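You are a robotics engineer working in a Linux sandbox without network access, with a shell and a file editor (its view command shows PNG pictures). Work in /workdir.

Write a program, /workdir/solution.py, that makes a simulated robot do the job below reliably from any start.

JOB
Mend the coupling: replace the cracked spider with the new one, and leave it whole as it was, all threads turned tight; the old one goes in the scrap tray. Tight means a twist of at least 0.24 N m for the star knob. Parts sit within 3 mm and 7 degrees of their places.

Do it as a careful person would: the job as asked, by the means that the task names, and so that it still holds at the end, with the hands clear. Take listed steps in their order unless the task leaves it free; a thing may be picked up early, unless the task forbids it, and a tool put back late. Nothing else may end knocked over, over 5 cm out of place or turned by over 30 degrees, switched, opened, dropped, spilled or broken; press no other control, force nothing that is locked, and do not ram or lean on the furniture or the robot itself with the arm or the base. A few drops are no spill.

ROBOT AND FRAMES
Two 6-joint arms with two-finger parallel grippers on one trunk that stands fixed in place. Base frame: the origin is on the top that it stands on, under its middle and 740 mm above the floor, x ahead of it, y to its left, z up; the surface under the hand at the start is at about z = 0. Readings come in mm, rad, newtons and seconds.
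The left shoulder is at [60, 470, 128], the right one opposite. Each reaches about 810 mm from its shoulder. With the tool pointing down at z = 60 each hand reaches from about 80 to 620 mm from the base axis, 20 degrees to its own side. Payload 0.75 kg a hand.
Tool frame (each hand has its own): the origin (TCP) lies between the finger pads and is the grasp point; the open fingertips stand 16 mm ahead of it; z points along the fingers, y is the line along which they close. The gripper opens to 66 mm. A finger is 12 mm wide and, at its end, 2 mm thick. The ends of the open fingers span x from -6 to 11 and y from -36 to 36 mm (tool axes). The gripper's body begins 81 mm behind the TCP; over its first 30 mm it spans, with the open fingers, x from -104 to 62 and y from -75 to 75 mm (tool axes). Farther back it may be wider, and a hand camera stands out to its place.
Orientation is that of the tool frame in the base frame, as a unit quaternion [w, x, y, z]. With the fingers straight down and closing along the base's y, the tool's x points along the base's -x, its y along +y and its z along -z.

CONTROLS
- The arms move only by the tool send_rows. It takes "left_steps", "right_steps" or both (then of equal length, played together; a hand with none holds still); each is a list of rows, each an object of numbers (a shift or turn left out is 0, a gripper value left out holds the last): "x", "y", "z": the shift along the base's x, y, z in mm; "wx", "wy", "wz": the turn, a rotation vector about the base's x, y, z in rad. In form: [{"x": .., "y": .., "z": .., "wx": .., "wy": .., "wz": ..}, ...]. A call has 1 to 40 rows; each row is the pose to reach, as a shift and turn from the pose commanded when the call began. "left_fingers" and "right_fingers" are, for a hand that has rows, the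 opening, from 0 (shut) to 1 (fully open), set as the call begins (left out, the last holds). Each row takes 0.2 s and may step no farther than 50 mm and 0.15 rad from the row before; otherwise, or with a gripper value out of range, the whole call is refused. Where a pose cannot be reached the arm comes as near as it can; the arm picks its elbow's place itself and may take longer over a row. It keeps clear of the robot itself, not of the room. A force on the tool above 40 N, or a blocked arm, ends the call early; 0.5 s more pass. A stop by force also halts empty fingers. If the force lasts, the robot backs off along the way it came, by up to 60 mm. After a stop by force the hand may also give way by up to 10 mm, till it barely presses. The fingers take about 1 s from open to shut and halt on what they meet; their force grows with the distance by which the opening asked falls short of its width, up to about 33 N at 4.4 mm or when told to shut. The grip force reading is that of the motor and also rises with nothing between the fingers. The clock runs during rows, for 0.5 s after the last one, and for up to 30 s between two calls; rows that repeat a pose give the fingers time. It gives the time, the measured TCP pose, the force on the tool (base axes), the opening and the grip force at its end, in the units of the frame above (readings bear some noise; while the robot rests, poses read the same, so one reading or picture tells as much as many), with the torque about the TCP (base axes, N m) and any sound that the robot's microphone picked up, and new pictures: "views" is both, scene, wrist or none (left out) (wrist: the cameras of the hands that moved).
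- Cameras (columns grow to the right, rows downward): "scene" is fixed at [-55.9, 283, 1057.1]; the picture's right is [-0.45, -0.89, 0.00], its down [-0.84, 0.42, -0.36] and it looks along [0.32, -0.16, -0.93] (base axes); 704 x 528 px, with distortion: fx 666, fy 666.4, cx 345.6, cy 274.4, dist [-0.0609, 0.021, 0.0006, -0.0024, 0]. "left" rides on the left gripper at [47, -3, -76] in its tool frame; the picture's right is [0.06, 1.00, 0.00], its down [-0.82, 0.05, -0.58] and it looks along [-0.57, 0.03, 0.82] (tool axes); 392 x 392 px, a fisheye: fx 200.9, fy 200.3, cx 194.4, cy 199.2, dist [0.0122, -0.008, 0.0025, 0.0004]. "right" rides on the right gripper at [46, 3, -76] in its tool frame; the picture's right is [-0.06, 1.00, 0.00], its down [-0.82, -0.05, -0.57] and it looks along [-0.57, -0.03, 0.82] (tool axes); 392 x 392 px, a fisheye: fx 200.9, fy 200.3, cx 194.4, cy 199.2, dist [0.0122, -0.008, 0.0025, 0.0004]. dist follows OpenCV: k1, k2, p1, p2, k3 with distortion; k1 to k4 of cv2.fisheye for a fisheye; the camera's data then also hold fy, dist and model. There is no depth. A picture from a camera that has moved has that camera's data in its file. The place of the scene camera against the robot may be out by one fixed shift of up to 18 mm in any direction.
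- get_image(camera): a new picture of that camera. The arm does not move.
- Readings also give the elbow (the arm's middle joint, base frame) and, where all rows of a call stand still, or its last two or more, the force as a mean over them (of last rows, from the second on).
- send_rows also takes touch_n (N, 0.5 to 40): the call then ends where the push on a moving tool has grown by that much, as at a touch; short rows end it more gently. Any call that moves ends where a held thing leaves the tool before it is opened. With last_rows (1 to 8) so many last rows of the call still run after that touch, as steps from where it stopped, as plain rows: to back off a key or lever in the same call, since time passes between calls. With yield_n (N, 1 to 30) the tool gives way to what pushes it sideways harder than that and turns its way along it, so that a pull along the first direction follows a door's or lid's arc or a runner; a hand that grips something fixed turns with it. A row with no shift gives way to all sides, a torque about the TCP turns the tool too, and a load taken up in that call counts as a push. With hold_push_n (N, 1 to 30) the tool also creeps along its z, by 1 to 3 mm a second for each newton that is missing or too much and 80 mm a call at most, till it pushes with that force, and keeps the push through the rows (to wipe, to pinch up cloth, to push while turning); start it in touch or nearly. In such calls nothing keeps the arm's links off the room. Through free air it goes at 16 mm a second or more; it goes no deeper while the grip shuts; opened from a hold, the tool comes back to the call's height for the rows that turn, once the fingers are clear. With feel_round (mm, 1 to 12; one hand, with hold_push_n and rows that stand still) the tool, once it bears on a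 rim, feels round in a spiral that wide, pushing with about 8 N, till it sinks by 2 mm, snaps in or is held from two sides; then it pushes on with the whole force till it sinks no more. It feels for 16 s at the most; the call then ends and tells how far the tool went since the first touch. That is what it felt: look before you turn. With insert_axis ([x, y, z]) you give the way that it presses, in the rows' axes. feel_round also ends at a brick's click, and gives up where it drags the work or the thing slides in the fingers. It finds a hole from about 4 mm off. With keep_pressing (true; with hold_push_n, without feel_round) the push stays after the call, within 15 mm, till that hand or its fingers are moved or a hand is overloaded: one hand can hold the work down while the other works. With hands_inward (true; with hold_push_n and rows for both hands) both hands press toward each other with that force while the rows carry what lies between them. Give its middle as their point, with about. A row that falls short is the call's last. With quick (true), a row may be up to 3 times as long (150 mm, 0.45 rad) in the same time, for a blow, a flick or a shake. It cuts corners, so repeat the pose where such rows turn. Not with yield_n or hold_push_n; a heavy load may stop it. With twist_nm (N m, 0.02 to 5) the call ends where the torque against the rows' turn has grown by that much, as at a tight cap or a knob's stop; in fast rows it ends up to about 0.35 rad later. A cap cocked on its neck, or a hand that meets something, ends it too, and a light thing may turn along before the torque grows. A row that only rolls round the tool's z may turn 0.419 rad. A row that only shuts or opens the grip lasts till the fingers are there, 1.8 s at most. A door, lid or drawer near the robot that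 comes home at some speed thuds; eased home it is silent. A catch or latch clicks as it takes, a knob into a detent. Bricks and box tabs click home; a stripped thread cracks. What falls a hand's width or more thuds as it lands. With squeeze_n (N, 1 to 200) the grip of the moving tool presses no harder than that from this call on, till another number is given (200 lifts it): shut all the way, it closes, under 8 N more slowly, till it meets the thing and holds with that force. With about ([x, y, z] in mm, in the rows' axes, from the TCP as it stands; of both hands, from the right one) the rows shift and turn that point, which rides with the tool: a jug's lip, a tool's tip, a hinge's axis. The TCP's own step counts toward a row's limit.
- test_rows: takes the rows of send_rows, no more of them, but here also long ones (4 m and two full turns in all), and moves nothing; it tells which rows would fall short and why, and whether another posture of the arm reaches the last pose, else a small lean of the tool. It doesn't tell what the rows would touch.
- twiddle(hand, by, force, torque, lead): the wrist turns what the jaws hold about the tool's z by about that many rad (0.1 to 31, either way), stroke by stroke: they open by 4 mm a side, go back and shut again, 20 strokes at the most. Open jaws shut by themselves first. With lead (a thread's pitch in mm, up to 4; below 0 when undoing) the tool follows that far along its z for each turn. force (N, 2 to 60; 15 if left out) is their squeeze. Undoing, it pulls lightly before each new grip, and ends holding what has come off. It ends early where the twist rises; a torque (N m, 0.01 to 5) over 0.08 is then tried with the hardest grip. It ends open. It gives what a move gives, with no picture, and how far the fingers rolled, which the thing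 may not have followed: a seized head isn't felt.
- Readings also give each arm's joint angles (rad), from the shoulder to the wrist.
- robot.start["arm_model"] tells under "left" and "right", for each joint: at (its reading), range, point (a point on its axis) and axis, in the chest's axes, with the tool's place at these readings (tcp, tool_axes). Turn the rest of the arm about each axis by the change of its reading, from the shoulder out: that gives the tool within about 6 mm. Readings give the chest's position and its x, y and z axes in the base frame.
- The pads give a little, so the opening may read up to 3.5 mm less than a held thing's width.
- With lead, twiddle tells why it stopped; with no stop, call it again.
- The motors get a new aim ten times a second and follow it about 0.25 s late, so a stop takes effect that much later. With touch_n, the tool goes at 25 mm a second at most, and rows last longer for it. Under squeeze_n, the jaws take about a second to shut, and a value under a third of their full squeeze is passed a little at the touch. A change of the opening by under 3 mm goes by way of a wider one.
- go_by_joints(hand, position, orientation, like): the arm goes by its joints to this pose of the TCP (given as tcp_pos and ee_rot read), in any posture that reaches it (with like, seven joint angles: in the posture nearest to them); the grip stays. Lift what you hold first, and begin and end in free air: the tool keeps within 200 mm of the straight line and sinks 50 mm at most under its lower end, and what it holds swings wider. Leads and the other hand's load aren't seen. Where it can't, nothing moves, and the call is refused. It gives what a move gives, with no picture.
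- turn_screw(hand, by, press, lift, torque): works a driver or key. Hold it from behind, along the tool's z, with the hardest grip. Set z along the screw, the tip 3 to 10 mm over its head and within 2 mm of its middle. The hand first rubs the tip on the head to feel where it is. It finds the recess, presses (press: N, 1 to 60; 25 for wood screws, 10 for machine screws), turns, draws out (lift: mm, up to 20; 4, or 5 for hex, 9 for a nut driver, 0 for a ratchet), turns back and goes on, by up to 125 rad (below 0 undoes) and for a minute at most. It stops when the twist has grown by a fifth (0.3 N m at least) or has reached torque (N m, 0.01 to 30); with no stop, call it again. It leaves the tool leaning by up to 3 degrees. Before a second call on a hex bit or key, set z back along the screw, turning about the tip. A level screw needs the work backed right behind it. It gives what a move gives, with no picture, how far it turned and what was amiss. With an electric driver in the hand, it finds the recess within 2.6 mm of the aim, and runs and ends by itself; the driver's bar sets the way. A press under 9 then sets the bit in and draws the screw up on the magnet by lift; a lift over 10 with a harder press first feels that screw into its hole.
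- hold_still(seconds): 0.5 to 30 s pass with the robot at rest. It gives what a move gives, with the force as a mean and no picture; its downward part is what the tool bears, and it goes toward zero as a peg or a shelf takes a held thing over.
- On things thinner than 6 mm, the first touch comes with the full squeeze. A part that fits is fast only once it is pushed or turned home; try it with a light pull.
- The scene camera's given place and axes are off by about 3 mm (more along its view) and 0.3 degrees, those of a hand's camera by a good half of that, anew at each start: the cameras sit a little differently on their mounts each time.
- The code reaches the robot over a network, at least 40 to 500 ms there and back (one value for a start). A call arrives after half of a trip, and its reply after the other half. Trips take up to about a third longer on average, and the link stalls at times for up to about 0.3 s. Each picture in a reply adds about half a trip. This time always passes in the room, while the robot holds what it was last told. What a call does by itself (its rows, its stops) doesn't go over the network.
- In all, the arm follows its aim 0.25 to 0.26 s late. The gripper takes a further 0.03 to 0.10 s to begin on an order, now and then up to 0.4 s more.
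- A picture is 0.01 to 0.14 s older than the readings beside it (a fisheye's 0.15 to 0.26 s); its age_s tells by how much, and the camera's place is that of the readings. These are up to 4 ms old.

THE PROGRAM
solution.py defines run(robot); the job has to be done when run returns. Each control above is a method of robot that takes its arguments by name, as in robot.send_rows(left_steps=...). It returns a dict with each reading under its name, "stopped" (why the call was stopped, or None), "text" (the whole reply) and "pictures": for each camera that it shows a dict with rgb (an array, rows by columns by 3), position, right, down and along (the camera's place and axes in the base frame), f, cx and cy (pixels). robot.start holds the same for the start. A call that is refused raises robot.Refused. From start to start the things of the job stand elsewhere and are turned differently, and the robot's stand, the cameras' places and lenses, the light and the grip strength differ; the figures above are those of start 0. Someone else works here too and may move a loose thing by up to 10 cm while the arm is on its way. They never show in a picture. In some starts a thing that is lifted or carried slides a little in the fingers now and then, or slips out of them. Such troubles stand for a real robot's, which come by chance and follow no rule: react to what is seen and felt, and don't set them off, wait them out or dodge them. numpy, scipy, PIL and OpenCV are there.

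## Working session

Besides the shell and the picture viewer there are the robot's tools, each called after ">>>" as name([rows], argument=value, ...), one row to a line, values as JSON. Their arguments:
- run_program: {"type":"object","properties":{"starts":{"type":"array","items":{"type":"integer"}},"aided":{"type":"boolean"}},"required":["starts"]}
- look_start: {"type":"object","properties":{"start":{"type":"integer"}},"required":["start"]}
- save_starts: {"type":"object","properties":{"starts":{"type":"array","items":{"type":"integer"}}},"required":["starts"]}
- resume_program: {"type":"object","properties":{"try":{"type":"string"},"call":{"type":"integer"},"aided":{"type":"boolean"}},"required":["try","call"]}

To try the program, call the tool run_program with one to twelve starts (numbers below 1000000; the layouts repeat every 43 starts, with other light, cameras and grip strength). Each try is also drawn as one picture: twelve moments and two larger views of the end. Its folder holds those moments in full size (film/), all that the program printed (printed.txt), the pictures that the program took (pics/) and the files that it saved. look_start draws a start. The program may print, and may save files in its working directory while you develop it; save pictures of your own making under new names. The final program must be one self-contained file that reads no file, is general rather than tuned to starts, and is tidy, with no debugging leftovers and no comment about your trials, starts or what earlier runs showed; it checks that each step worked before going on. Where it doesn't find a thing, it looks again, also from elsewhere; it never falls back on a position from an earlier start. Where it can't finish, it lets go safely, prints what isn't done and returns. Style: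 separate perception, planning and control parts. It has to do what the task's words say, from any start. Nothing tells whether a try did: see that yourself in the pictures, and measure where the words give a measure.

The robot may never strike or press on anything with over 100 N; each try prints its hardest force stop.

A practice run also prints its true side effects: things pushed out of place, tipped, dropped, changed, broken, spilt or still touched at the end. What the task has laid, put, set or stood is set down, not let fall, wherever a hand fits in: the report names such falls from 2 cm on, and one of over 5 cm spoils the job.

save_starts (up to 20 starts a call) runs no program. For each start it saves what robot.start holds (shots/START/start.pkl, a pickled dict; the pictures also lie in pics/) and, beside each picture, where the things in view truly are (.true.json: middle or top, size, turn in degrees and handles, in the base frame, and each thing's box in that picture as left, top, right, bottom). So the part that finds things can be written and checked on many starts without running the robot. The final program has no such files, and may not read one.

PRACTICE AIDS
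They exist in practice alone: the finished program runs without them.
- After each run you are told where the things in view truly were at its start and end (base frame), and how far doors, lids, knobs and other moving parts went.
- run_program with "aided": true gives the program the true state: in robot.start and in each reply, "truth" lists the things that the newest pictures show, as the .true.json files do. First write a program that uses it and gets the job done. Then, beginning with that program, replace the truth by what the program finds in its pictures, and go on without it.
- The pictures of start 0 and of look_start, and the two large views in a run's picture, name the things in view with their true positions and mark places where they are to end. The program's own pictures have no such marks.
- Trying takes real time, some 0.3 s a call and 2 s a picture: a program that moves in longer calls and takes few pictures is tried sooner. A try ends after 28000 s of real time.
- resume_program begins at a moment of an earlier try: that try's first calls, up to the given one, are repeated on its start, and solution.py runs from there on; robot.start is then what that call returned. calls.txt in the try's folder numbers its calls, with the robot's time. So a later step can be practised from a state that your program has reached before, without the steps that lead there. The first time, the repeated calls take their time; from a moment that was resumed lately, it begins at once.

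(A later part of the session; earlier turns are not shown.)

```bash
cd /workdir && cat src/f_bench.py src/g_plan.py
```

```text
# ======================================================================================
# Perception, part 4: what is known of the bench, and where the hands truly are.
# ======================================================================================

SEATED, LOOSE, HELD, LOST = "seated", "loose", "held", "lost"
CELL, LEVEL, CEILING = 4.0, 10.0, 300.0


class Part(Body):
    def __init__(self, name, kind, part_pose=None, state=LOST):
        super().__init__(kind.solids, np.eye(4) if part_pose is None else part_pose)
        self.name, self.kind, self.state, self.strayed = name, kind, state, False

    @property
    def position(self):
        return self.pose[:3, 3]

    def seen_at(self, T):
        """Take up a measured pose, as the one of its like turns that is nearest to the last."""
        extra = yaw_of(T) - yaw_of(self.pose)
        self.pose = T @ upright((0, 0, 0), wrap(extra, self.kind.symmetry) - extra)


class Calibration:
    """Learns, from sights of the fixture, how far one arm's tool truly is from where it is read."""

    SPREAD = np.r_[[1.3 * DEG] * 6, [0.5 * DEG] * 12, 6, 6, 2, 1, 1, 1]
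    LOCAL = np.array([0.6, 0.6, 0.8, 0.12 * DEG, 0.12 * DEG, 0.12 * DEG])
    NOISE = np.array([0.1, 0.1, 0.2, 0.05 * DEG, 0.05 * DEG, 0.05 * DEG])
    NEAR = np.array([0.2, 0.25, 0.3, 0.3, 0.4, 0.7, 12.0])   # in each joint's angle, and in sights gone by

    def __init__(self, kinematics):
        self.kinematics, self.sights = kinematics, 0
        self.places, self.features = np.zeros((0, 7)), np.zeros((0, len(self.SPREAD)))
        self.errors, self.noises, self.gain = np.zeros(0), [], np.zeros((0, 0))

    def _features(self, joints):
        T, J = self.kinematics.forward(joints)
        shifts = np.vstack([np.c_[np.eye(3), T[:3, :3]], np.zeros((3, 6))])
        return np.c_[J, J * np.sin(joints), J * np.cos(joints), shifts] * self.SPREAD

    def _link(self, places, features):
        apart = (places[:, None] - self.places) / self.NEAR
        nearness = np.exp(-0.5 * np.sum(apart[..., :6] ** 2, -1) - np.abs(apart[..., 6]))
        return features @ self.features.T + np.kron(nearness, np.diag(self.LOCAL ** 2))

    def add(self, joints, error, information):
        self.sights += 1
        noise = 4 * np.linalg.inv(information + np.diag(1 / np.square([30, 30, 30, 0.3, 0.3, 0.3])))
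        self.noises = self.noises[-49:] + [noise + np.diag(self.NOISE ** 2)]
        self.places = np.vstack([self.places[-49:], np.r_[joints, self.sights]])
        self.features = np.vstack([self.features[-49 * 6:], self._features(joints)])
        self.errors = np.r_[self.errors[-49 * 6:], error]
        self.gain = np.linalg.inv(self._link(self.places, self.features) + linalg.block_diag(*self.noises))

    def predict(self, joints):
        """The tool's expected error, as a nudge, and the covariance of that."""
        features = self._features(joints)
        link = self._link(np.r_[joints, self.sights][None], features)
        weights = link @ self.gain
        return weights @ self.errors, features @ features.T + np.diag(self.LOCAL ** 2) - weights @ link.T


class Ground:
    """For each cell of the bench, a height above which pictures have shown it to be empty."""

    def __init__(self):
        self.grid = bench_grid(CELL)
        self.height = np.full(self.grid.shape[:2], CEILING)

    def carve(self, view):
        mat = cv2.erode(colour_mask(view, MAT).astype(np.uint8), np.ones((3, 3), np.uint8)).astype(bool) & view.open
        for z in (0.0, 20.0, 40.0, 70.0, 110.0, 160.0):
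            cells = np.nonzero(self.height > z)
            points = np.c_[self.grid[cells], np.full(len(cells[0]), z)]
            empty = view.picks(mat, view.project(points)) & (unit(points - view.eye)[:, 2] < -0.45)
            self.height[cells] = np.where(empty, z, self.height[cells])

    def block(self, points, height=50.0):
        for point in points:
            near = norm(self.grid - point[:2]) < 15
            self.height[near] = np.maximum(self.height[near], height)


def assembly():
    """The solids of the whole coupling as it stands mended."""
    places = [(BRIDGE, (0, 0)), (HUB, (0, 0))] + [(KNOB, at) for at in POSTS]
    return FIXTURE + [solid.moved(upright([*at, kind.seat_height])) for kind, at in places
                      for solid in kind.solids if solid.z1 > 14 or kind is not HUB]


def sight_fixture(views):
    """The fixture's pose, from all the views that show its bridge, or None."""
    found = []
    for view in views:
        for _, place in likely_places(view, BRIDGE, BRIDGE.seat_height, count=2):
            fit = fit_body(view, Body(assembly(), levelled(place, 0)), [25, 25, 12, 0.04, 0.04, 0.15],
                           reaches=(10, 8, 6, 4, 3, 2, 2), search=12)
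            TRACE('fixture', fit.count, fit.support, fit.pose[:3, 3], yaw_of(fit.pose) / DEG)
            if fit.count > 100 and fit.support > 0.5:
                found.append(fit.pose)
    if not found:
        return None
    yaw = np.angle(sum(np.exp(2j * yaw_of(T)) for T in found)) / 2
    return upright([*np.median([T[:2, 3] for T in found], 0), 0], yaw % np.pi - np.pi)


class Bench:
    """The fixture, the parts and the free ground. The fixture's pose, once sighted, defines the frame."""

    def __init__(self, fixture_pose):
        self.fixture, self.jaws, self.ground = Body(FIXTURE, fixture_pose), None, Ground()
        self.landmark, self.whole = Body(assembly(), fixture_pose), True
        self.knobs = [Part(f"{side} star knob", KNOB, self.seat(KNOB, at), SEATED) for side, at in zip(("left", "right"), POSTS)]
        self.bridge, self.hub, self.old_spider = (Part(name, kind, self.seat(kind), SEATED) for name, kind in (
            ("bridge", BRIDGE), ("upper hub", HUB), ("cracked spider", OLD_SPIDER)))
        self.new_spider, self.tray = Part("new spider", NEW_SPIDER), Part("scrap tray", TRAY)
        self.parts = [*self.knobs, self.bridge, self.hub, self.old_spider, self.new_spider, self.tray]

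    def seat(self, kind, at=(0, 0)):
        base = self.jaws.pose if self.jaws and kind in (HUB, NEW_SPIDER) else self.fixture.pose
        return upright([*apply(self.fixture.pose, [*at, 0])[:2], kind.seat_height], yaw_of(base))

    def bodies(self, but=()):
        known = [self.fixture] + [self.jaws] * bool(self.jaws) + [part for part in self.parts if part.state != LOST]
        return [body for body in known if body not in but]

    def register(self, view, pivot, covariance):
        """Fit the fixture in a view whose pose is uncertain. Returns the move that puts the view right, and
        the fit, or None where too little of the fixture shows."""
        whole = self.whole
        solids = self.landmark.solids if whole else FIXTURE + (
            [solid.moved(inverse(self.fixture.pose) @ self.jaws.pose) for solid in LOWER_JAWS] if self.jaws else [])
        others = [part for part in self.parts if part.state != LOST and not (whole and part.state == SEATED)]
        unsure = np.sqrt(np.trace(covariance[:3, :3]) + 200 ** 2 * np.trace(covariance[3:, 3:]))
        options = dict(search=min(3 * unsure, 24), reaches=(8, 6, 4, 3, 2, 2)) if unsure > 3.5 else dict(reaches=(4, 3, 2, 2))
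        fit = fit_body(view, Body(solids, self.fixture.pose), 4 * covariance, others, pivot=pivot, **options)
        TRACE('register', fit.count, fit.support, unsure, difference(self.fixture.pose @ inverse(fit.pose) @ pose(pivot), pose(pivot)) / [1, 1, 1, DEG, DEG, DEG])
        if fit.count < 60 or fit.support < 0.45:
            return None
        return self.fixture.pose @ inverse(fit.pose), fit

    def match(self, view, part, guess, spread, search=0):
        reaches = (6, 4, 3, 2, 2) if search else (4, 3, 2, 2)
        fit = fit_body(view, Body(part.solids, guess), spread, self.bodies([part]), reaches, search)
        TRACE('match', part.name, fit.count, fit.support, fit.pose[:3, 3], yaw_of(fit.pose) / DEG, tilt_of(fit.pose) / DEG)
        return fit if fit.count >= 20 and fit.support >= 0.5 else None

    def track(self, view, part):
        """Measure a part that should be about where it was last seen."""
        twist = 0.5 * DEG if part.kind is HUB and not part.strayed else 10 * DEG
        fit = self.match(view, part, part.pose, [6, 6, 2, DEG, DEG, twist], search=8)
        if fit:
            part.seen_at(fit.pose)
        return fit is not None

    def search(self, views, part):
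        """Look for a loose part anywhere on the bench."""
        taken = [other for other in self.parts if other is not part and other.state in (SEATED, LOOSE) and other.kind is part.kind]
        best = None
        for view in views:
            for score, place in likely_places(view, part.kind):
                if score > 0.45 and all(norm(place[:2, 3] - other.position[:2]) > 25 for other in taken):
                    fit = self.match(view, part, place, [8, 8, 3, DEG, DEG, 15 * DEG], search=6)
                    if fit and (best is None or score * fit.support * fit.count ** 0.3 > best[0]):
                        best = score * fit.support * fit.count ** 0.3, fit.pose
        if best:
            part.seen_at(best[1])
            part.state, part.strayed = LOOSE, True
        return best is not None

    def sight_jaws(self, view):
        """Find how the bare lower hub is turned, and with that how the upper one was."""
        lower = self.seat(NEW_SPIDER)
        fits = [fit_body(view, Body(LOWER_JAWS + [FIXTURE[2].moved(upright((0, 0, -NEW_SPIDER.seat_height)))], lower @ upright((0, 0, 0), yaw)),
                         [0.3, 0.3, 0.3, 0.003, 0.003, 0.15], [Body(FIXTURE[:2], self.fixture.pose)], (3, 2, 2)) for yaw in np.arange(8) * 15 * DEG]
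        TRACE('jaws', [(fit.count, round(fit.support, 2), round((yaw_of(fit.pose) - yaw_of(lower)) / DEG, 1)) for fit in fits])
        best = max(fits, key=lambda fit: fit.support)
        if best.support < 0.6:
            return False
        found = yaw_of(best.pose) - yaw_of(lower)
        square = found - wrap(found, 60 * DEG)
        self.jaws = Body(LOWER_JAWS, lower @ upright((0, 0, 0), wrap(square if abs(found - square) < 3 * DEG else found, 120 * DEG)))
        if not self.hub.strayed:
            self.hub.pose = self.hub.pose @ upright((0, 0, 0), wrap(square, 120 * DEG))
        return True

    def unexpected(self, view, body):
        """Points under a body's outline at which the view shows something other than the bare mat."""
        kind, T = body.kind, body.pose
        cells = np.argwhere(footprint(kind, yaw_of(T), CELL, 8))
        points = np.c_[(cells - int((kind.radius + 14) / CELL)) * CELL + T[:2, 3], np.zeros(len(cells))]
        pixels = view.project(points)
        bare = view.sees(pixels) & (cast(view.eye, unit(points - view.eye), self.bodies())[1] == MAT)
        odd = bare & ~view.picks(cv2.dilate(colour_mask(view, MAT).astype(np.uint8), np.ones((7, 7), np.uint8)) > 0, pixels)
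        return points[odd] if odd.sum() > 8 else points[:0]


# ======================================================================================
# Planning: reach, clearance, grips, places to set things down and the ways between them.
# ======================================================================================

FULL_OPENING = 66.0
ROLL_LIMIT = 160 * DEG
HOVER = 45.0


class Failure(Exception):
    """A step could not be done."""


class Kinematics:
    def __init__(self, model, chest):
        moving = [k for k, axis in enumerate(model["axis"]) if norm(np.array(axis)) > 0.5]
        self.moving, self.rest = moving, np.array(model["at"])[moving]
        self.points = apply(chest, np.array(model["point"])[moving])
        self.axes = unit(np.array(model["axis"])[moving]) @ chest[:3, :3].T
        self.tool = chest @ pose(model["tcp"], Rotation.from_matrix(np.array(model["tool_axes"]).T).as_matrix())
        self.shoulder, elbow, wrist = self.points[[1, 2, 4]]
        self.span = norm(elbow - self.shoulder) + norm(wrist - elbow)
        self.hand_length = norm(self.tool[:3, 3] - wrist)

    def forward(self, joints):
        """The tool's pose and the Jacobian of its nudge."""
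        T, points, axes = np.eye(4), [], []
        for point, axis, rotation in zip(self.points, self.axes, turn(self.axes * (joints - self.rest)[:, None])):
            points.append(apply(T, point))
            axes.append(T[:3, :3] @ axis)
            T = T @ pose(point - rotation @ point, rotation)
        T = T @ self.tool
        return T, np.vstack([np.cross(axes, T[:3, 3] - np.array(points)).T, np.array(axes).T])

    def solve(self, T, joints):
        """The joint angles for a pose, in the posture that `joints` is in."""
        joints, scale = joints.copy(), np.array([1, 1, 1, 200, 200, 200])
        for _ in range(40):
            now, J = self.forward(joints)
            miss, J = difference(T, now) * scale, J * scale[:, None]
            step = np.linalg.solve(J.T @ J + 4 * np.eye(6), J.T @ miss)
            joints += step * min(1, 0.4 / max(np.abs(step).max(), 1e-9))
            if norm(miss) < 0.02:
                break
        return wrap(joints)

    def azimuth(self, position):
        return np.arctan2(position[..., 1] - self.shoulder[1], position[..., 0] - self.shoulder[0])

    def roll(self, T):
        """The wrist's turn from its middle position."""
        return wrap(np.arctan2(-T[..., 0, 1], T[..., 1, 1]) - self.azimuth(T[..., :3, 3]))

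    def spare_reach(self, T, rise=0.0):
        """How much farther the arm could stretch, or fold, at this pose raised by `rise`."""
        arm = T[..., :3, 3] + UP * rise - self.hand_length * T[..., :3, 2] - self.shoulder
        return np.minimum(self.span - norm(arm), norm(arm[..., :2]) - 170)


def hand_points(opening):
    """Points, in the tool frame, on the lower surfaces of the fingers and of the gripper's body."""
    sections = [(16, -2.5, 7.5, 2), (0, -8, 11, 9), (-15, -13, 15, 16), (-31, -19, 20, 23), (-52, -29, 30, 30)]
    fingers = [(x, sign * (opening / 2 + y), z) for z, back, front, thick in sections
               for x in (back, front) for y in (0, thick) for sign in (-1, 1)]
    body = itertools.product(np.linspace(-104, 62, 10), np.linspace(-75, 75, 9), [-81])
    return np.array([*fingers, *body])


def underside(kind):
    """Points, in the part's frame, that outline it from below."""
    return np.vstack([solid.contour(UP * -1e4, 8.0)[0] for solid in kind.solids if solid.z0 < 15])


def spread_out(poses, points):
    """The points, given in a frame, at each of that frame's poses."""
    return np.einsum("...ij,nj->...ni", poses[..., :3, :3], points) + poses[..., None, :3, 3]


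def grip_on(kind, yaw=0.0):
    """The tool's pose in the frame of a part that it holds squarely."""
    return tool_pose((0, 0, kind.grip_height), yaw)


def squared(part):
    """The part's pose without its tilt, about its middle."""
    half = part.kind.solids[0].z1 / 2
    return upright(apply(part.pose, UP * half) - UP * half, yaw_of(part.pose))


class Obstacles:
    """The heights of everything on the bench, but for some parts."""

    def __init__(self, bench, but=()):
        self.height = bench.ground.height.astype(np.float32)
        known = [body for body in bench.bodies() if getattr(body, "state", SEATED) != HELD]
        for body in known:
            self.height[ndimage.binary_dilation(self._cover([cv2.convexHull(body.corners()[:, :2].astype(np.float32))[:, 0]]), iterations=3)] = 0
        self.height[~ndimage.binary_opening(self.height > 0, np.ones((2, 2)))] = 0
        for body, solid in ((body, solid) for body in known if body not in but for solid in body.solids):
            corners = apply(body.pose, solid.corners())
            loops = [apply(body.pose, np.c_[loop, np.full(len(loop), solid.z1)])[:, :2] for loop in (solid.outline, *solid.holes)]
            if tilt_of(body.pose) > 20 * DEG:
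                loops = [cv2.convexHull(corners[:, :2].astype(np.float32))[:, 0]]
            self.height = np.maximum(self.height, self._cover(loops) * corners[:, 2].max())
        self.distance = np.array([cv2.distanceTransform((self.height <= max(z - 3, 0)).astype(np.uint8), cv2.DIST_L2, 5)
                                  for z in np.arange(0, CEILING + 2 * LEVEL, LEVEL)]).clip(0, 50) * CELL

    def _cover(self, loops):
        loops = [np.rint((loop - BENCH_LOW)[:, ::-1] / CELL * 16).astype(np.int32) for loop in loops]
        return cv2.fillPoly(np.zeros(self.height.shape, np.uint8), loops, 1, shift=4) > 0

    def _cells(self, points):
        cells = np.clip(np.rint((points[..., :2] - BENCH_LOW) / CELL).astype(int), 0, np.array(self.height.shape) - 1)
        return cells[..., 0], cells[..., 1]

    def clearance(self, poses, points):
        """At each pose, the least level distance from any of the points to something as high as it."""
        points = spread_out(poses, points)
        level = np.clip(points[..., 2] // LEVEL, 0, len(self.distance) - 1).astype(int)
        return self.distance[(level, *self._cells(points))].min(-1)

    def rise_needed(self, poses, points, margin):
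        """How far each pose must be raised for the points to pass over everything within the margin."""
        size = 2 * int(margin / CELL) + 1
        height = cv2.dilate(self.height.astype(np.float32), cv2.getStructuringElement(cv2.MORPH_ELLIPSE, (size, size)))
        points = spread_out(poses, points)
        return (height[self._cells(points)] + margin - points[..., 2]).max(-1)


def grip_costs(kinematics, obstacles, tools, opening):
    """How awkward each of these poses is for the open hand; inf where it cannot be taken."""
    clearance, spare, roll = obstacles.clearance(tools, hand_points(opening)), kinematics.spare_reach(tools, HOVER + 15), kinematics.roll(tools)
    cost = 6 * np.exp(-clearance / 7) + 2 * np.exp(-np.maximum(spare, 0) / 20) + 0.15 * roll ** 2
    return np.where((clearance > 0) & (spare > 3) & (np.abs(roll) < ROLL_LIMIT), cost, np.inf)


def plan_grip(kinematics, obstacles, part, yaws):
    """The best of these grips on a part that stands on the bench: its cost and its yaw on the part."""
    tools = np.array([squared(part) @ grip_on(part.kind, yaw) for yaw in yaws])
    costs = grip_costs(kinematics, obstacles, tools, open_for(part.kind))
    return costs.min(), yaws[costs.argmin()]


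def open_for(kind):
    return min(kind.grip_width + 20, FULL_OPENING)


def plan_spot(bench, part, grip, giver, taker, other):
    """A free place at which the arm `giver`, holding the part by `grip`, can set it down and `taker` can pick
    it up again. Ground that the `other` arm reaches too is kept free for handing things over."""
    kind, obstacles = part.kind, Obstacles(bench, [part])
    spots = np.array([pose([*xy, 0]) for xy in bench_grid(14.0).reshape(-1, 2)])
    spots = spots[obstacles.clearance(spots, np.zeros((1, 3))) > min(kind.radius, 28) + 8]
    above = spots @ grip_on(kind)
    spots = spots[(giver.spare_reach(above, HOVER + 15) > 3) & (taker.spare_reach(above, HOVER + 15) > 3)]
    poses = (spots[:, None] @ np.array([upright((0, 0, 0), yaw) for yaw in np.arange(12) * 30 * DEG])).reshape(-1, 4, 4)
    if len(poses) == 0:
        return None
    room = obstacles.clearance(poses, underside(kind))
    tools = poses @ inverse(grip)
    cost = grip_costs(giver, obstacles, tools, open_for(kind)) + np.where(room > 8, 8 * np.exp(-room / 16), np.inf)
    cost += norm(poses[:, :2, 3] - bench.fixture.pose[:2, 3]) / 200
    if taker is giver:
        cost += 1.5 * np.clip(other.spare_reach(tools, HOVER) / 60 + 1, 0, 1)
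    else:
        cost += np.min([grip_costs(taker, obstacles, poses @ grip_on(kind, yaw), open_for(kind)) for yaw in kind.grip_yaws], 0)
    TRACE('spot', part.name, cost.min(), poses[cost.argmin(), :2, 3], room[cost.argmin()], giver.roll(tools[cost.argmin()]) / DEG)
    return poses[cost.argmin()] if np.isfinite(cost.min()) else None


def plan_drop(bench, part, grip, kinematics):
    """A place in the tray at which this arm can set the part down, or None."""
    obstacles = Obstacles(bench, [part])
    poses = levelled(bench.tray.pose, LEVEL) @ np.array([upright((x, y, 0), yaw) for x in (-16, -8, 0, 8, 16) for y in (-6, 0, 6)
                                                         for yaw in np.arange(36) * 10 * DEG])
    room = obstacles.clearance(poses, underside(part.kind))
    cost = grip_costs(kinematics, obstacles, poses @ inverse(grip), FULL_OPENING) + 8 * np.exp(-room / 8)
    cost += norm(poses[:, :2, 3] - bench.tray.position[:2]) / 100
    TRACE('drop', cost.min(), poses[cost.argmin(), :2, 3], room[cost.argmin()])
    return levelled(poses[cost.argmin()], TRAY.solids[1].z1) if np.isfinite(cost.min()) else None


def plan_route(kinematics, obstacles, start, goal, points, margin=14.0):
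    """Poses from start to goal that keep the points clear of everything, and are no higher than they must be."""
    first, last = start[:3, 3], goal[:3, 3]
    rolls = kinematics.roll(start), kinematics.roll(goal)
    leans = [turn_vector(tool_pose(first, tool_yaw(T))[:3, :3].T @ T[:3, :3]) for T in (start, goal)]
    detours = [np.r_[heading(angle) * length, 0] for length in (60, 130) for angle in np.arange(8) * 45 * DEG]
    best = np.inf, None
    for via in (first + last) / 2 + np.array([np.zeros(3), *detours * int(norm(last - first) > 60)]):
        length = norm(via - first) + norm(last - via)
        swing = abs(rolls[1] - rolls[0]) + abs(wrap(kinematics.azimuth(last) - kinematics.azimuth(first)))
        shares = np.linspace(0, 1, 2 + int(max(length / 20, swing / 0.12)))
        places = np.array([np.interp(shares, (0, 0.5, 1), column) for column in zip(first, via, last)]).T
        poses = np.array([tool_pose(place, kinematics.azimuth(place) + np.interp(share, (0, 1), rolls))
                          @ pose(rotation=turn(leans[0] * (1 - share) + leans[1] * share)) for place, share in zip(places, shares)])
        needed = ndimage.maximum_filter1d(places[:, 2] + np.maximum(obstacles.rise_needed(poses, points, margin), 0), 2)
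        needed = np.minimum(np.maximum.accumulate(needed), np.maximum.accumulate(needed[::-1])[::-1])
        wrists = places - kinematics.hand_length * poses[:, :3, 2] - kinematics.shoulder
        highest = places[:, 2] - wrists[:, 2] + np.sqrt(np.maximum((kinematics.span - 3) ** 2 - norm(wrists[:, :2]) ** 2, 0))
        poses[:, 2, 3] = np.minimum(needed, np.maximum(highest, places[:, 2]))
        short = np.maximum(needed - poses[:, 2, 3], 0).mean() + np.maximum(-kinematics.spare_reach(poses), 0).max()
        cost = length + 1.5 * poses[:, 2, 3].max() + 200 * short
        if cost < best[0]:
            best = cost, poses, short
    TRACE('route', first, last, len(best[1]), best[1][:, 2, 3].max(), best[2])
    return [*best[1], goal]
```

```bash
cd /workdir && cat src/h_arm.py src/i_job.py
```

```text
# ======================================================================================
# Control, part 1: the motions of one arm.
# ======================================================================================

ROW_SHIFT, ROW_TURN, ROW_ROLL = 30.0, 0.14, 0.41
FRICTION = np.array([4.0, 12.5, 9.0, 8.0, 4.0, 4.5]) / 1000   # how far each joint trails its command
DROOP = 2.4e-5                                                # of a joint under gravity, for each mm of its lever


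class Mishap(Failure):
    """A step went wrong in a way that another try may put right."""


@dataclass
class Shot:
    picture: dict
    reading: np.ndarray
    joints: np.ndarray
    width: float


def line(start, end, shift=ROW_SHIFT, angle=ROW_TURN):
    step = difference(end, start)
    count = max(1, int(np.ceil(max(norm(step[:3]) / shift, norm(step[3:]) / angle) - 1e-6)))
    return [nudged(start, step * (k + 1) / count) for k in range(count)]


class Arm:
    """Goals and `aim` are true poses of the tool; `command` and `reading` are in the robot's own, slightly wrong, terms."""

    def __init__(self, robot, side):
        start = robot.start
        self.robot, self.side = robot, side
        self.kinematics = Kinematics(start["arm_model"][side], pose(start["chest position"], np.array(start["chest axes"]).T))
        self.calibration = Calibration(self.kinematics)
        self.read(start)
        self.command = self.aim = tool_pose(self.reading[:3, 3], tool_yaw(self.reading))
        self.trim, self.trimmings, self.lag, self.unsure = np.zeros(6), 0, np.zeros(6), False
        self.mount = self.stated_mount = inverse(self.reading) @ View(start["pictures"][side]).pose
        self.part, self.grip, self.resting = None, None, False

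    def read(self, reply):
        w, x, y, z = reply[self.side + "_ee_rot"]
        self.reading = pose(reply[self.side + "_tcp_pos"], Rotation.from_quat([x, y, z, w]).as_matrix())
        self.joints = np.array(reply[self.side + "_joint angles"])[self.kinematics.moving]
        self.width = reply[self.side + "_width"]
        self.force = np.array(reply[self.side + "_wrist_force"])
        self.twist = reply[self.side + "_torque"][2]
        self.reply = reply

    @property
    def tool(self):
        return nudged(self.reading, self.calibration.predict(self.joints)[0])

    def shot(self):
        self.play([self.command], views="wrist")
        picture = self.reply["pictures"][self.side]
        self.reading = pose(self.reading[:3, 3], View(picture).pose[:3, :3] @ self.stated_mount[:3, :3].T)
        return Shot(picture, self.reading, self.joints, self.width)

    def play(self, poses, opening=None, may_stop=False, **options):
        """Send commanded poses as rows. Returns why the call was stopped, where that is allowed."""
        if opening is not None:
            options[self.side + "_fingers"] = float(np.clip(opening / FULL_OPENING, 0, 1))
        self.resting = False
        for first in range(0, len(poses), 40):
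            chunk = poses[first:first + 40]
            rows = [dict(zip(("x", "y", "z", "wx", "wy", "wz"), map(float, difference(T, self.command)))) for T in chunk]
            self.read(self.robot.send_rows(**{self.side + "_steps": rows}, **options))
            stopped = self.reply["stopped"]
            self.command = self.reading if stopped else chunk[-1]
            if stopped:
                self.aim, self.unsure = self.tool, True
                if not may_stop:
                    raise Mishap(f"the {self.side} arm was stopped: {stopped}")
                return stopped
        return None

    def resync(self):
        """Make sure of the commanded pose by giving it outright. Only in free air."""
        x, y, z, w = map(float, Rotation.from_matrix(self.command[:3, :3]).as_quat())
        self.read(self.robot.go_by_joints(hand=self.side, position=self.command[:3, 3].tolist(), orientation=[w, x, y, z]))
        self.unsure = False

    def joints_for(self, goal):
        """The joint readings at which the tool is truly at goal."""
        joints = self.kinematics.solve(goal, self.joints)
        return self.kinematics.solve(nudged(goal, -self.calibration.predict(joints)[0]), joints)

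    def command_for(self, joints):
        return self.kinematics.forward(joints + self.trim + DROOP * self.kinematics.forward(joints)[1][2])[0]

    def follow(self, path, opening=None):
        """Go along true poses through free air."""
        if norm(difference(path[-1], self.aim)[:2]) > 60:
            self.trim, self.trimmings = np.zeros(6), 0
        first = difference(self.command, self.tool)
        last = difference(self.command_for(self.joints_for(path[-1])), path[-1])
        rows = [self.command]
        for share, T in zip(np.linspace(0, 1, len(path) + 1)[1:], path):
            rows += line(rows[-1], nudged(T, first * (1 - share) + last * share))
        self.aim, self.lag = path[-1], np.zeros(6)
        self.play(rows[1:], opening)

    def settle(self, goal, tolerance=0.5, tries=4, rise=7.0):
        """Come down on goal from a little above. Each joint arrives from the side from which a further
        descent will drive it, so its friction always lags alike and can be aimed off."""
        joints = self.joints_for(goal)
        J = self.kinematics.forward(joints)[1]
        sinking = np.linalg.solve(J, [0, 0, -1, 0, 0, 0])
        sense = np.where(np.abs(sinking) > 2e-4, np.sign(sinking), 1.0)
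        sense[3] = -sense[0] * np.sign(J[:3, 0] @ J[:3, 3])
        run_up = sense * np.maximum(np.abs(sinking) * rise, 2.4 * FRICTION)
        self.aim, self.lag, self.trimmings = goal, sense * FRICTION, min(self.trimmings, 1)
        for _ in range(tries):
            rows = [self.command_for(joints + self.lag - run_up * share) for share in (1, 1, 0.55, 0.25, 0.08, 0, 0)]
            self.play(line(self.command, rows[0], 12.0) + rows[1:])
            miss = difference(goal, self.tool)
            TRACE('settle', miss[:3], miss[3:] / DEG, self.trim * 1000)
            self.trimmings += 1
            self.trim = np.clip(self.trim + np.linalg.solve(J, miss) * max(0.9 / self.trimmings, 0.3), -0.035, 0.035)
            if norm(miss[:2]) < tolerance and abs(miss[2]) < 1.5 + tolerance and norm(miss[3:]) < (0.4 + 0.5 * tolerance) * DEG:
                return True
        return False

    def glide(self, shift, step=3.0, **options):
        """Shift the aim along a straight line, leading each joint by its friction."""
        goal = shifted(self.aim, shift)
        way = [self.joints_for(T) for T in (self.aim, *line(self.aim, goal, step))]
        moves = way[-1] - way[0]
        self.lag = np.where(np.abs(moves) > 2e-4 * norm(np.array(shift)), np.sign(moves) * FRICTION, self.lag)
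        rows = [self.command_for(joints + self.lag) for joints in way]
        self.aim = goal
        return self.play(line(self.command, rows[0]) + rows[1:], **options)

    def sink(self, depth, push=4.0):
        """Go straight down by up to `depth`. Returns whether the tool came to bear on something first."""
        behind, free = self.tool[2, 3] - self.aim[2, 3], self.force[2]
        for step in np.diff(np.linspace(0, depth, 1 + int(np.ceil(depth / 3.0)))):
            stopped = self.glide(-UP * step, 1.6, may_stop=True)
            TRACE('  sink', self.tool[:3, 3], difference(self.tool, self.aim)[:3], self.force)
            if stopped or self.tool[2, 3] - self.aim[2, 3] - behind > push or self.force[2] - free > 3 * push:
                return True
        return False

    def ease(self, shift=(0, 0, 0)):
        """Stop driving the joints: command the pose that the tool is in, or one just beside it."""
        self.aim, self.lag = shifted(self.tool, shift), np.zeros(6)
        self.play(line(self.command, self.command_for(self.joints_for(self.aim))))

    def rise(self, height, step=6.0):
        """Go straight up from where the tool is, as far as the arm reaches."""
        self.aim = self.tool
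        within = [h for h in np.linspace(1, height, 12) if self.kinematics.spare_reach(self.aim, h) > 2]
        self.glide(UP * max(within, default=1.0), step)

    def set_fingers(self, opening):
        self.play([self.command] * 2, opening)

    def roll(self, angle, step=ROW_ROLL, opening=None, wait=0, **options):
        """Turn the wrist alone, anticlockwise seen from above, after `wait` rows for the fingers."""
        count = max(1, int(np.ceil(abs(angle) / step)))
        shares = [0] * wait + [(k + 1) / count for k in range(count)]
        self.aim = self.aim @ upright((0, 0, 0), -angle)
        return self.play([self.command @ upright((0, 0, 0), -angle * share) for share in shares], opening, **options)


# ======================================================================================
# Control, part 2: looking, picking up, setting down and fitting.
# ======================================================================================

REST = (230.0, 440.0, 290.0)
LOOKOUTS = [((200, 300, 280), 0), ((170, 170, 260), -40), ((230, 170, 250), -95), ((170, 190, 260), 80)]


def mirrored(arm, position, yaw=0.0):
    """A pose given for the left arm, on this arm's side."""
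    sign = np.sign(arm.kinematics.shoulder[1])
    return tool_pose(np.multiply(position, (1, sign, 1)), sign * yaw * DEG)


def hand_view(arm, shot):
    view = View(shot.picture)
    tool = nudged(shot.reading, arm.calibration.predict(shot.joints)[0])
    view.pose = tool @ arm.mount
    hide_hand(view, tool, shot.width)
    return view


class Worker:
    def __init__(self, robot):
        self.robot, self.bench = robot, None
        self.arms = [Arm(robot, side) for side in ("left", "right")]

    def other(self, arm):
        return self.arms[arm is self.arms[0]]

    def holder(self, part):
        return next((arm for arm in self.arms if arm.part is part), None)

    # ---- looking ----

    def survey(self):
        """Look over the bench with all cameras, and find the fixture, the new spider and the tray."""
        for arm in self.arms:
            arm.follow([mirrored(arm, REST)], FULL_OPENING)
        shots = []
        for arm in self.arms:
            arm.resync()
            own = []
            for position, yaw in LOOKOUTS:
                arm.follow([mirrored(arm, position, yaw)])
                own.append(arm.shot())
            arm.follow([mirrored(arm, REST)])
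            arm.resting = True
            arm.mount, quality = true_mount([(View(shot.picture), shot.width) for shot in own], arm.stated_mount)
            TRACE('mount', quality, (arm.mount - arm.stated_mount)[:3, 3])
            shots += [(arm, shot) for shot in own]
        fixture = sight_fixture([hand_view(arm, shot) for arm, shot in shots])
        if fixture is None:
            raise Failure("the coupling was not found")
        TRACE('F', fixture[:3, 3], yaw_of(fixture) / DEG)
        self.bench = Bench(fixture)
        for arm, shot in shots:
            self.learn(arm, shot)
        views = [hand_view(arm, shot) for arm, shot in shots] + self.overview()
        for view in views:
            self.bench.ground.carve(view)
        for part in (self.bench.new_spider, self.bench.tray):
            if not self.bench.search(views, part):
                self.hunt(part)
        self.bench.whole = False

    def overview(self):
        """The scene camera's view, if the fixture shows well enough in it to put its pose right."""
        view = View(self.robot.get_image(camera="scene")["pictures"]["scene"])
        found = self.bench.register(view, self.bench.fixture.pose[:3, 3], np.diag(np.square([8, 8, 8, 0.003, 0.003, 0.015])))
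        if found:
            view.pose = found[0] @ view.pose
        return [view] if found else []

    def learn(self, arm, shot):
        """Calibrate the arm on what this shot shows of the fixture."""
        error, covariance = arm.calibration.predict(shot.joints)
        tool = nudged(shot.reading, error)
        if arm.part:
            arm.part.pose = tool @ arm.grip
        found = self.bench.register(hand_view(arm, shot), tool[:3, 3], covariance)
        if found:
            arm.calibration.add(shot.joints, difference(found[0] @ tool, shot.reading), found[1].information)

    def look(self, arm, fresh_grip=False):
        """Take a picture, and learn from it where the hand is and how it holds its part."""
        shot = arm.shot()
        self.feel_grip(arm)
        self.learn(arm, shot)
        view = hand_view(arm, shot)
        self.bench.ground.carve(view)
        if arm.part:
            self.check_grip(arm, view, fresh_grip)
        return view

    def feel_grip(self, arm):
        part = arm.part
        if part and abs(arm.width - part.kind.grip_width) > 7:
            part.pose, part.state, arm.part = arm.tool @ arm.grip, LOST, None
            raise Mishap(f"the {part.name} is no longer in the fingers")

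    def check_grip(self, arm, view, fresh):
        part, tool = arm.part, arm.tool
        part.pose = tool @ arm.grip
        axes = linalg.block_diag(tool[:3, :3], tool[:3, :3])
        firm, loose = (fit_body(view, part, axes @ np.diag(np.square(spread)) @ axes.T, self.bench.bodies([part]), pivot=tool[:3, 3], **options)
                       for spread, options in (([0.15, 0.15, 0.15, 0.004, 0.004, 0.004], dict(reaches=(3, 2, 2))),
                                               ([2.5, 0.4, 2.5, 0.02, 0.08, 0.03], dict(search=9))))
        fit = loose if loose.count > firm.count * (1.0 if fresh else 1.15) else firm
        part.pose, arm.grip = fit.pose, inverse(tool) @ fit.pose
        TRACE('grip', part.name, firm.count, loose.count, fit.support, arm.grip[:3, 3], arm.grip[:2, 2] / DEG, tool_yaw(inverse(arm.grip)) / DEG, arm.width)

    def hunt(self, part):
        """Find a part that is not where it was, from as many sides as it takes."""
        TRACE('HUNT', part.name)
        part.state = LOST
        for arm in sorted(self.arms, key=lambda arm: arm.resting):
            if not arm.resting and self.bench.search([self.look(arm)], part):
                return
            for position, yaw in LOOKOUTS:
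                self.travel(arm, mirrored(arm, position, yaw))
                if self.bench.search([self.look(arm)], part):
                    return
        raise Failure(f"the {part.name} was not found")

    def sight(self, arm, part):
        """Measure a part from where the hand is now. Returns how far it is from where it was thought to be."""
        before, view = part.pose, self.look(arm)
        if not self.bench.track(view, part) and part.state == LOOSE and not self.bench.search([view], part):
            part.state = LOST
            raise Mishap(f"the {part.name} is not where it was")
        return norm(part.position - before[:3, 3]) + part.kind.radius * abs(wrap(yaw_of(part.pose) - yaw_of(before)))

    # ---- moving ----

    def travel(self, arm, goal, opening=None):
        if not self.other(arm).resting:
            self.rest(self.other(arm))
        self.route(arm, goal, opening)

    def route(self, arm, goal, opening=None):
        points = hand_points(max(arm.width, opening or 0))
        if arm.part:
            points = np.vstack([points, apply(arm.grip, underside(arm.part.kind))])
        arm.follow(plan_route(arm.kinematics, Obstacles(self.bench), arm.tool, goal, points), opening)
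        if arm.unsure:
            arm.resync()

    def rest(self, arm):
        self.route(arm, mirrored(arm, REST))
        arm.resting = True

    def draw_back(self):
        """After a mishap: take stock of the grip, and raise the working hand out of whatever it is in."""
        for arm in (arm for arm in self.arms if not arm.resting):
            arm.play([arm.command] * 4)
            with contextlib.suppress(Mishap):
                self.feel_grip(arm)
            if arm.part is None:
                arm.set_fingers(np.clip(arm.width + 16, 46, FULL_OPENING))
            points = np.vstack([hand_points(arm.width)] + ([apply(arm.grip, underside(arm.part.kind))] if arm.part else []))
            height = Obstacles(self.bench).rise_needed(arm.tool, points, 10.0)
            if height > 0:
                arm.rise(min(height + 5, HOVER))

    def nearest_arm(self, position):
        return max(self.arms, key=lambda arm: arm.kinematics.spare_reach(tool_pose(position, 0)))

    # ---- handling ----

    def reach_for(self, arm, part, yaw):
        """Bring the open fingers round a part, following it by eye."""
        kind = part.kind

        def grip(rise=0.0):
            return shifted(squared(part) @ grip_on(kind, yaw), UP * rise)

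        def watch(limit):
            if self.sight(arm, part) > limit:
                raise Mishap(f"the {part.name} has been moved")

        self.travel(arm, grip(HOVER), open_for(kind))
        watch(15)
        arm.settle(grip(kind.solids[0].z1 - kind.grip_height + 22), 1.5, 3)
        watch(8)
        for _ in range(3):
            arm.settle(grip(), 0.7)
            watch(8)
            miss = difference(grip(), arm.tool)
            TRACE('at grip', miss[:3], miss[3:] / DEG)
            if norm(miss[:2]) < 1.0 and abs(miss[2]) < 2.5:
                break

    def clasp(self, arm, part):
        grip = inverse(arm.tool) @ part.pose
        arm.play([arm.command] * 5, 0)
        TRACE('clasp', part.name, arm.width, arm.force)
        if abs(arm.width - part.kind.grip_width) > 4:
            raise Mishap(f"the fingers did not close rightly on the {part.name}")
        grip[1, 3] -= apply(grip, UP * (part.kind.grip_height - 14))[1]
        arm.grip = grip

    def lift(self, arm, part, height):
        arm.part, part.state = part, HELD
        arm.rise(height, 3.0)
        TRACE('lifted', part.name, difference(arm.tool, arm.aim)[:3], arm.force)
        self.look(arm, fresh_grip=True)

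    def pick_up(self, arm, part, yaw):
        height = part.kind.entry + 10 if part.state == SEATED else 20
        self.reach_for(arm, part, yaw)
        self.clasp(arm, part)
        self.lift(arm, part, height)

    def let_go(self, arm, part, state):
        """Open the fingers, draw them off the part, and look at it."""
        arm.ease()
        part.pose, part.state, arm.part = arm.tool @ arm.grip, state, None
        arm.play([arm.command] * 3, min(part.kind.grip_width + 15, FULL_OPENING))
        arm.rise(HOVER)

    def lower(self, arm, place):
        """Stand the held part at the place below it, and see that it stands there."""
        part = arm.part
        arm.settle(shifted(place @ inverse(arm.grip), UP * 7), 2.5, 2)
        if not arm.sink(18, 3.0) or (arm.tool @ arm.grip)[2, 3] > place[2, 3] + 9:
            raise Mishap(f"the {part.name} did not come to rest where it should")
        self.let_go(arm, part, LOOSE)
        part.pose = levelled(part.pose, place[2, 3])
        self.sight(arm, part)

    def park(self, arm, taker=None):
        """Set the held part down on the bench, where the hand `taker` can pick it up again."""
        part = arm.part
        place = plan_spot(self.bench, part, arm.grip, arm.kinematics, (taker or arm).kinematics, self.other(arm).kinematics)
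        if place is None:
            raise Failure(f"there is no free place for the {part.name}")
        self.travel(arm, shifted(place @ inverse(arm.grip), UP * HOVER))
        odd = self.bench.unexpected(self.look(arm), Part(part.name, part.kind, place))
        if len(odd):
            self.bench.ground.block(odd)
            raise Mishap(f"the place for the {part.name} is not free")
        self.lower(arm, place)

    def fetch(self, arm, part, yaws):
        """Get a loose part into this hand by one of these grips, with the other arm's help if it lies too far."""
        helper = self.other(arm)
        for _ in range(4):
            if part.state == LOST:
                self.hunt(part)
            if arm.part is part:
                return
            if helper.part is not part:
                obstacles = Obstacles(self.bench, [part])
                cost, yaw = plan_grip(arm.kinematics, obstacles, part, yaws)
                helper_cost, helper_yaw = plan_grip(helper.kinematics, obstacles, part, part.kind.grip_yaws)
                TRACE('fetch', part.name, cost, helper_cost)
                if not np.isfinite(min(cost, helper_cost)):
                    raise Failure(f"neither hand can get at the {part.name}")
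                if cost < helper_cost + 3:
                    return self.pick_up(arm, part, yaw)
                self.pick_up(helper, part, helper_yaw)
            self.park(helper, arm)
        raise Failure(f"the {part.name} could not be brought within reach")

    def offer(self, arm, seat, yaw):
        """Line the held part up over its seat, the tool turned near to `yaw`, and lower it.
        Returns how far above the seat it came to bear."""
        part, kind = arm.part, arm.part.kind

        def goal(rise):
            extra = wrap(tool_yaw(seat @ inverse(arm.grip)) - yaw)
            return shifted(seat @ upright((0, 0, 0), wrap(extra, kind.symmetry) - extra) @ inverse(arm.grip), UP * rise)

        self.travel(arm, goal(kind.entry + 22))
        self.look(arm)
        for _ in range(3):
            arm.settle(goal(kind.entry + 4), 0.45, 6)
            self.look(arm)
            miss = difference(goal(kind.entry + 4), arm.tool)
            TRACE('over seat', miss[:3], miss[3:] / DEG)
            if norm(miss[:2]) < 0.6 and norm(miss[3:]) < 0.8 * DEG:
                break
        arm.aim = goal(kind.entry + 4)
        arm.sink(kind.entry + 14)
        gap = (arm.tool @ arm.grip)[2, 3] - seat[2, 3]
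        TRACE('offered', part.name, gap)
        return gap
```

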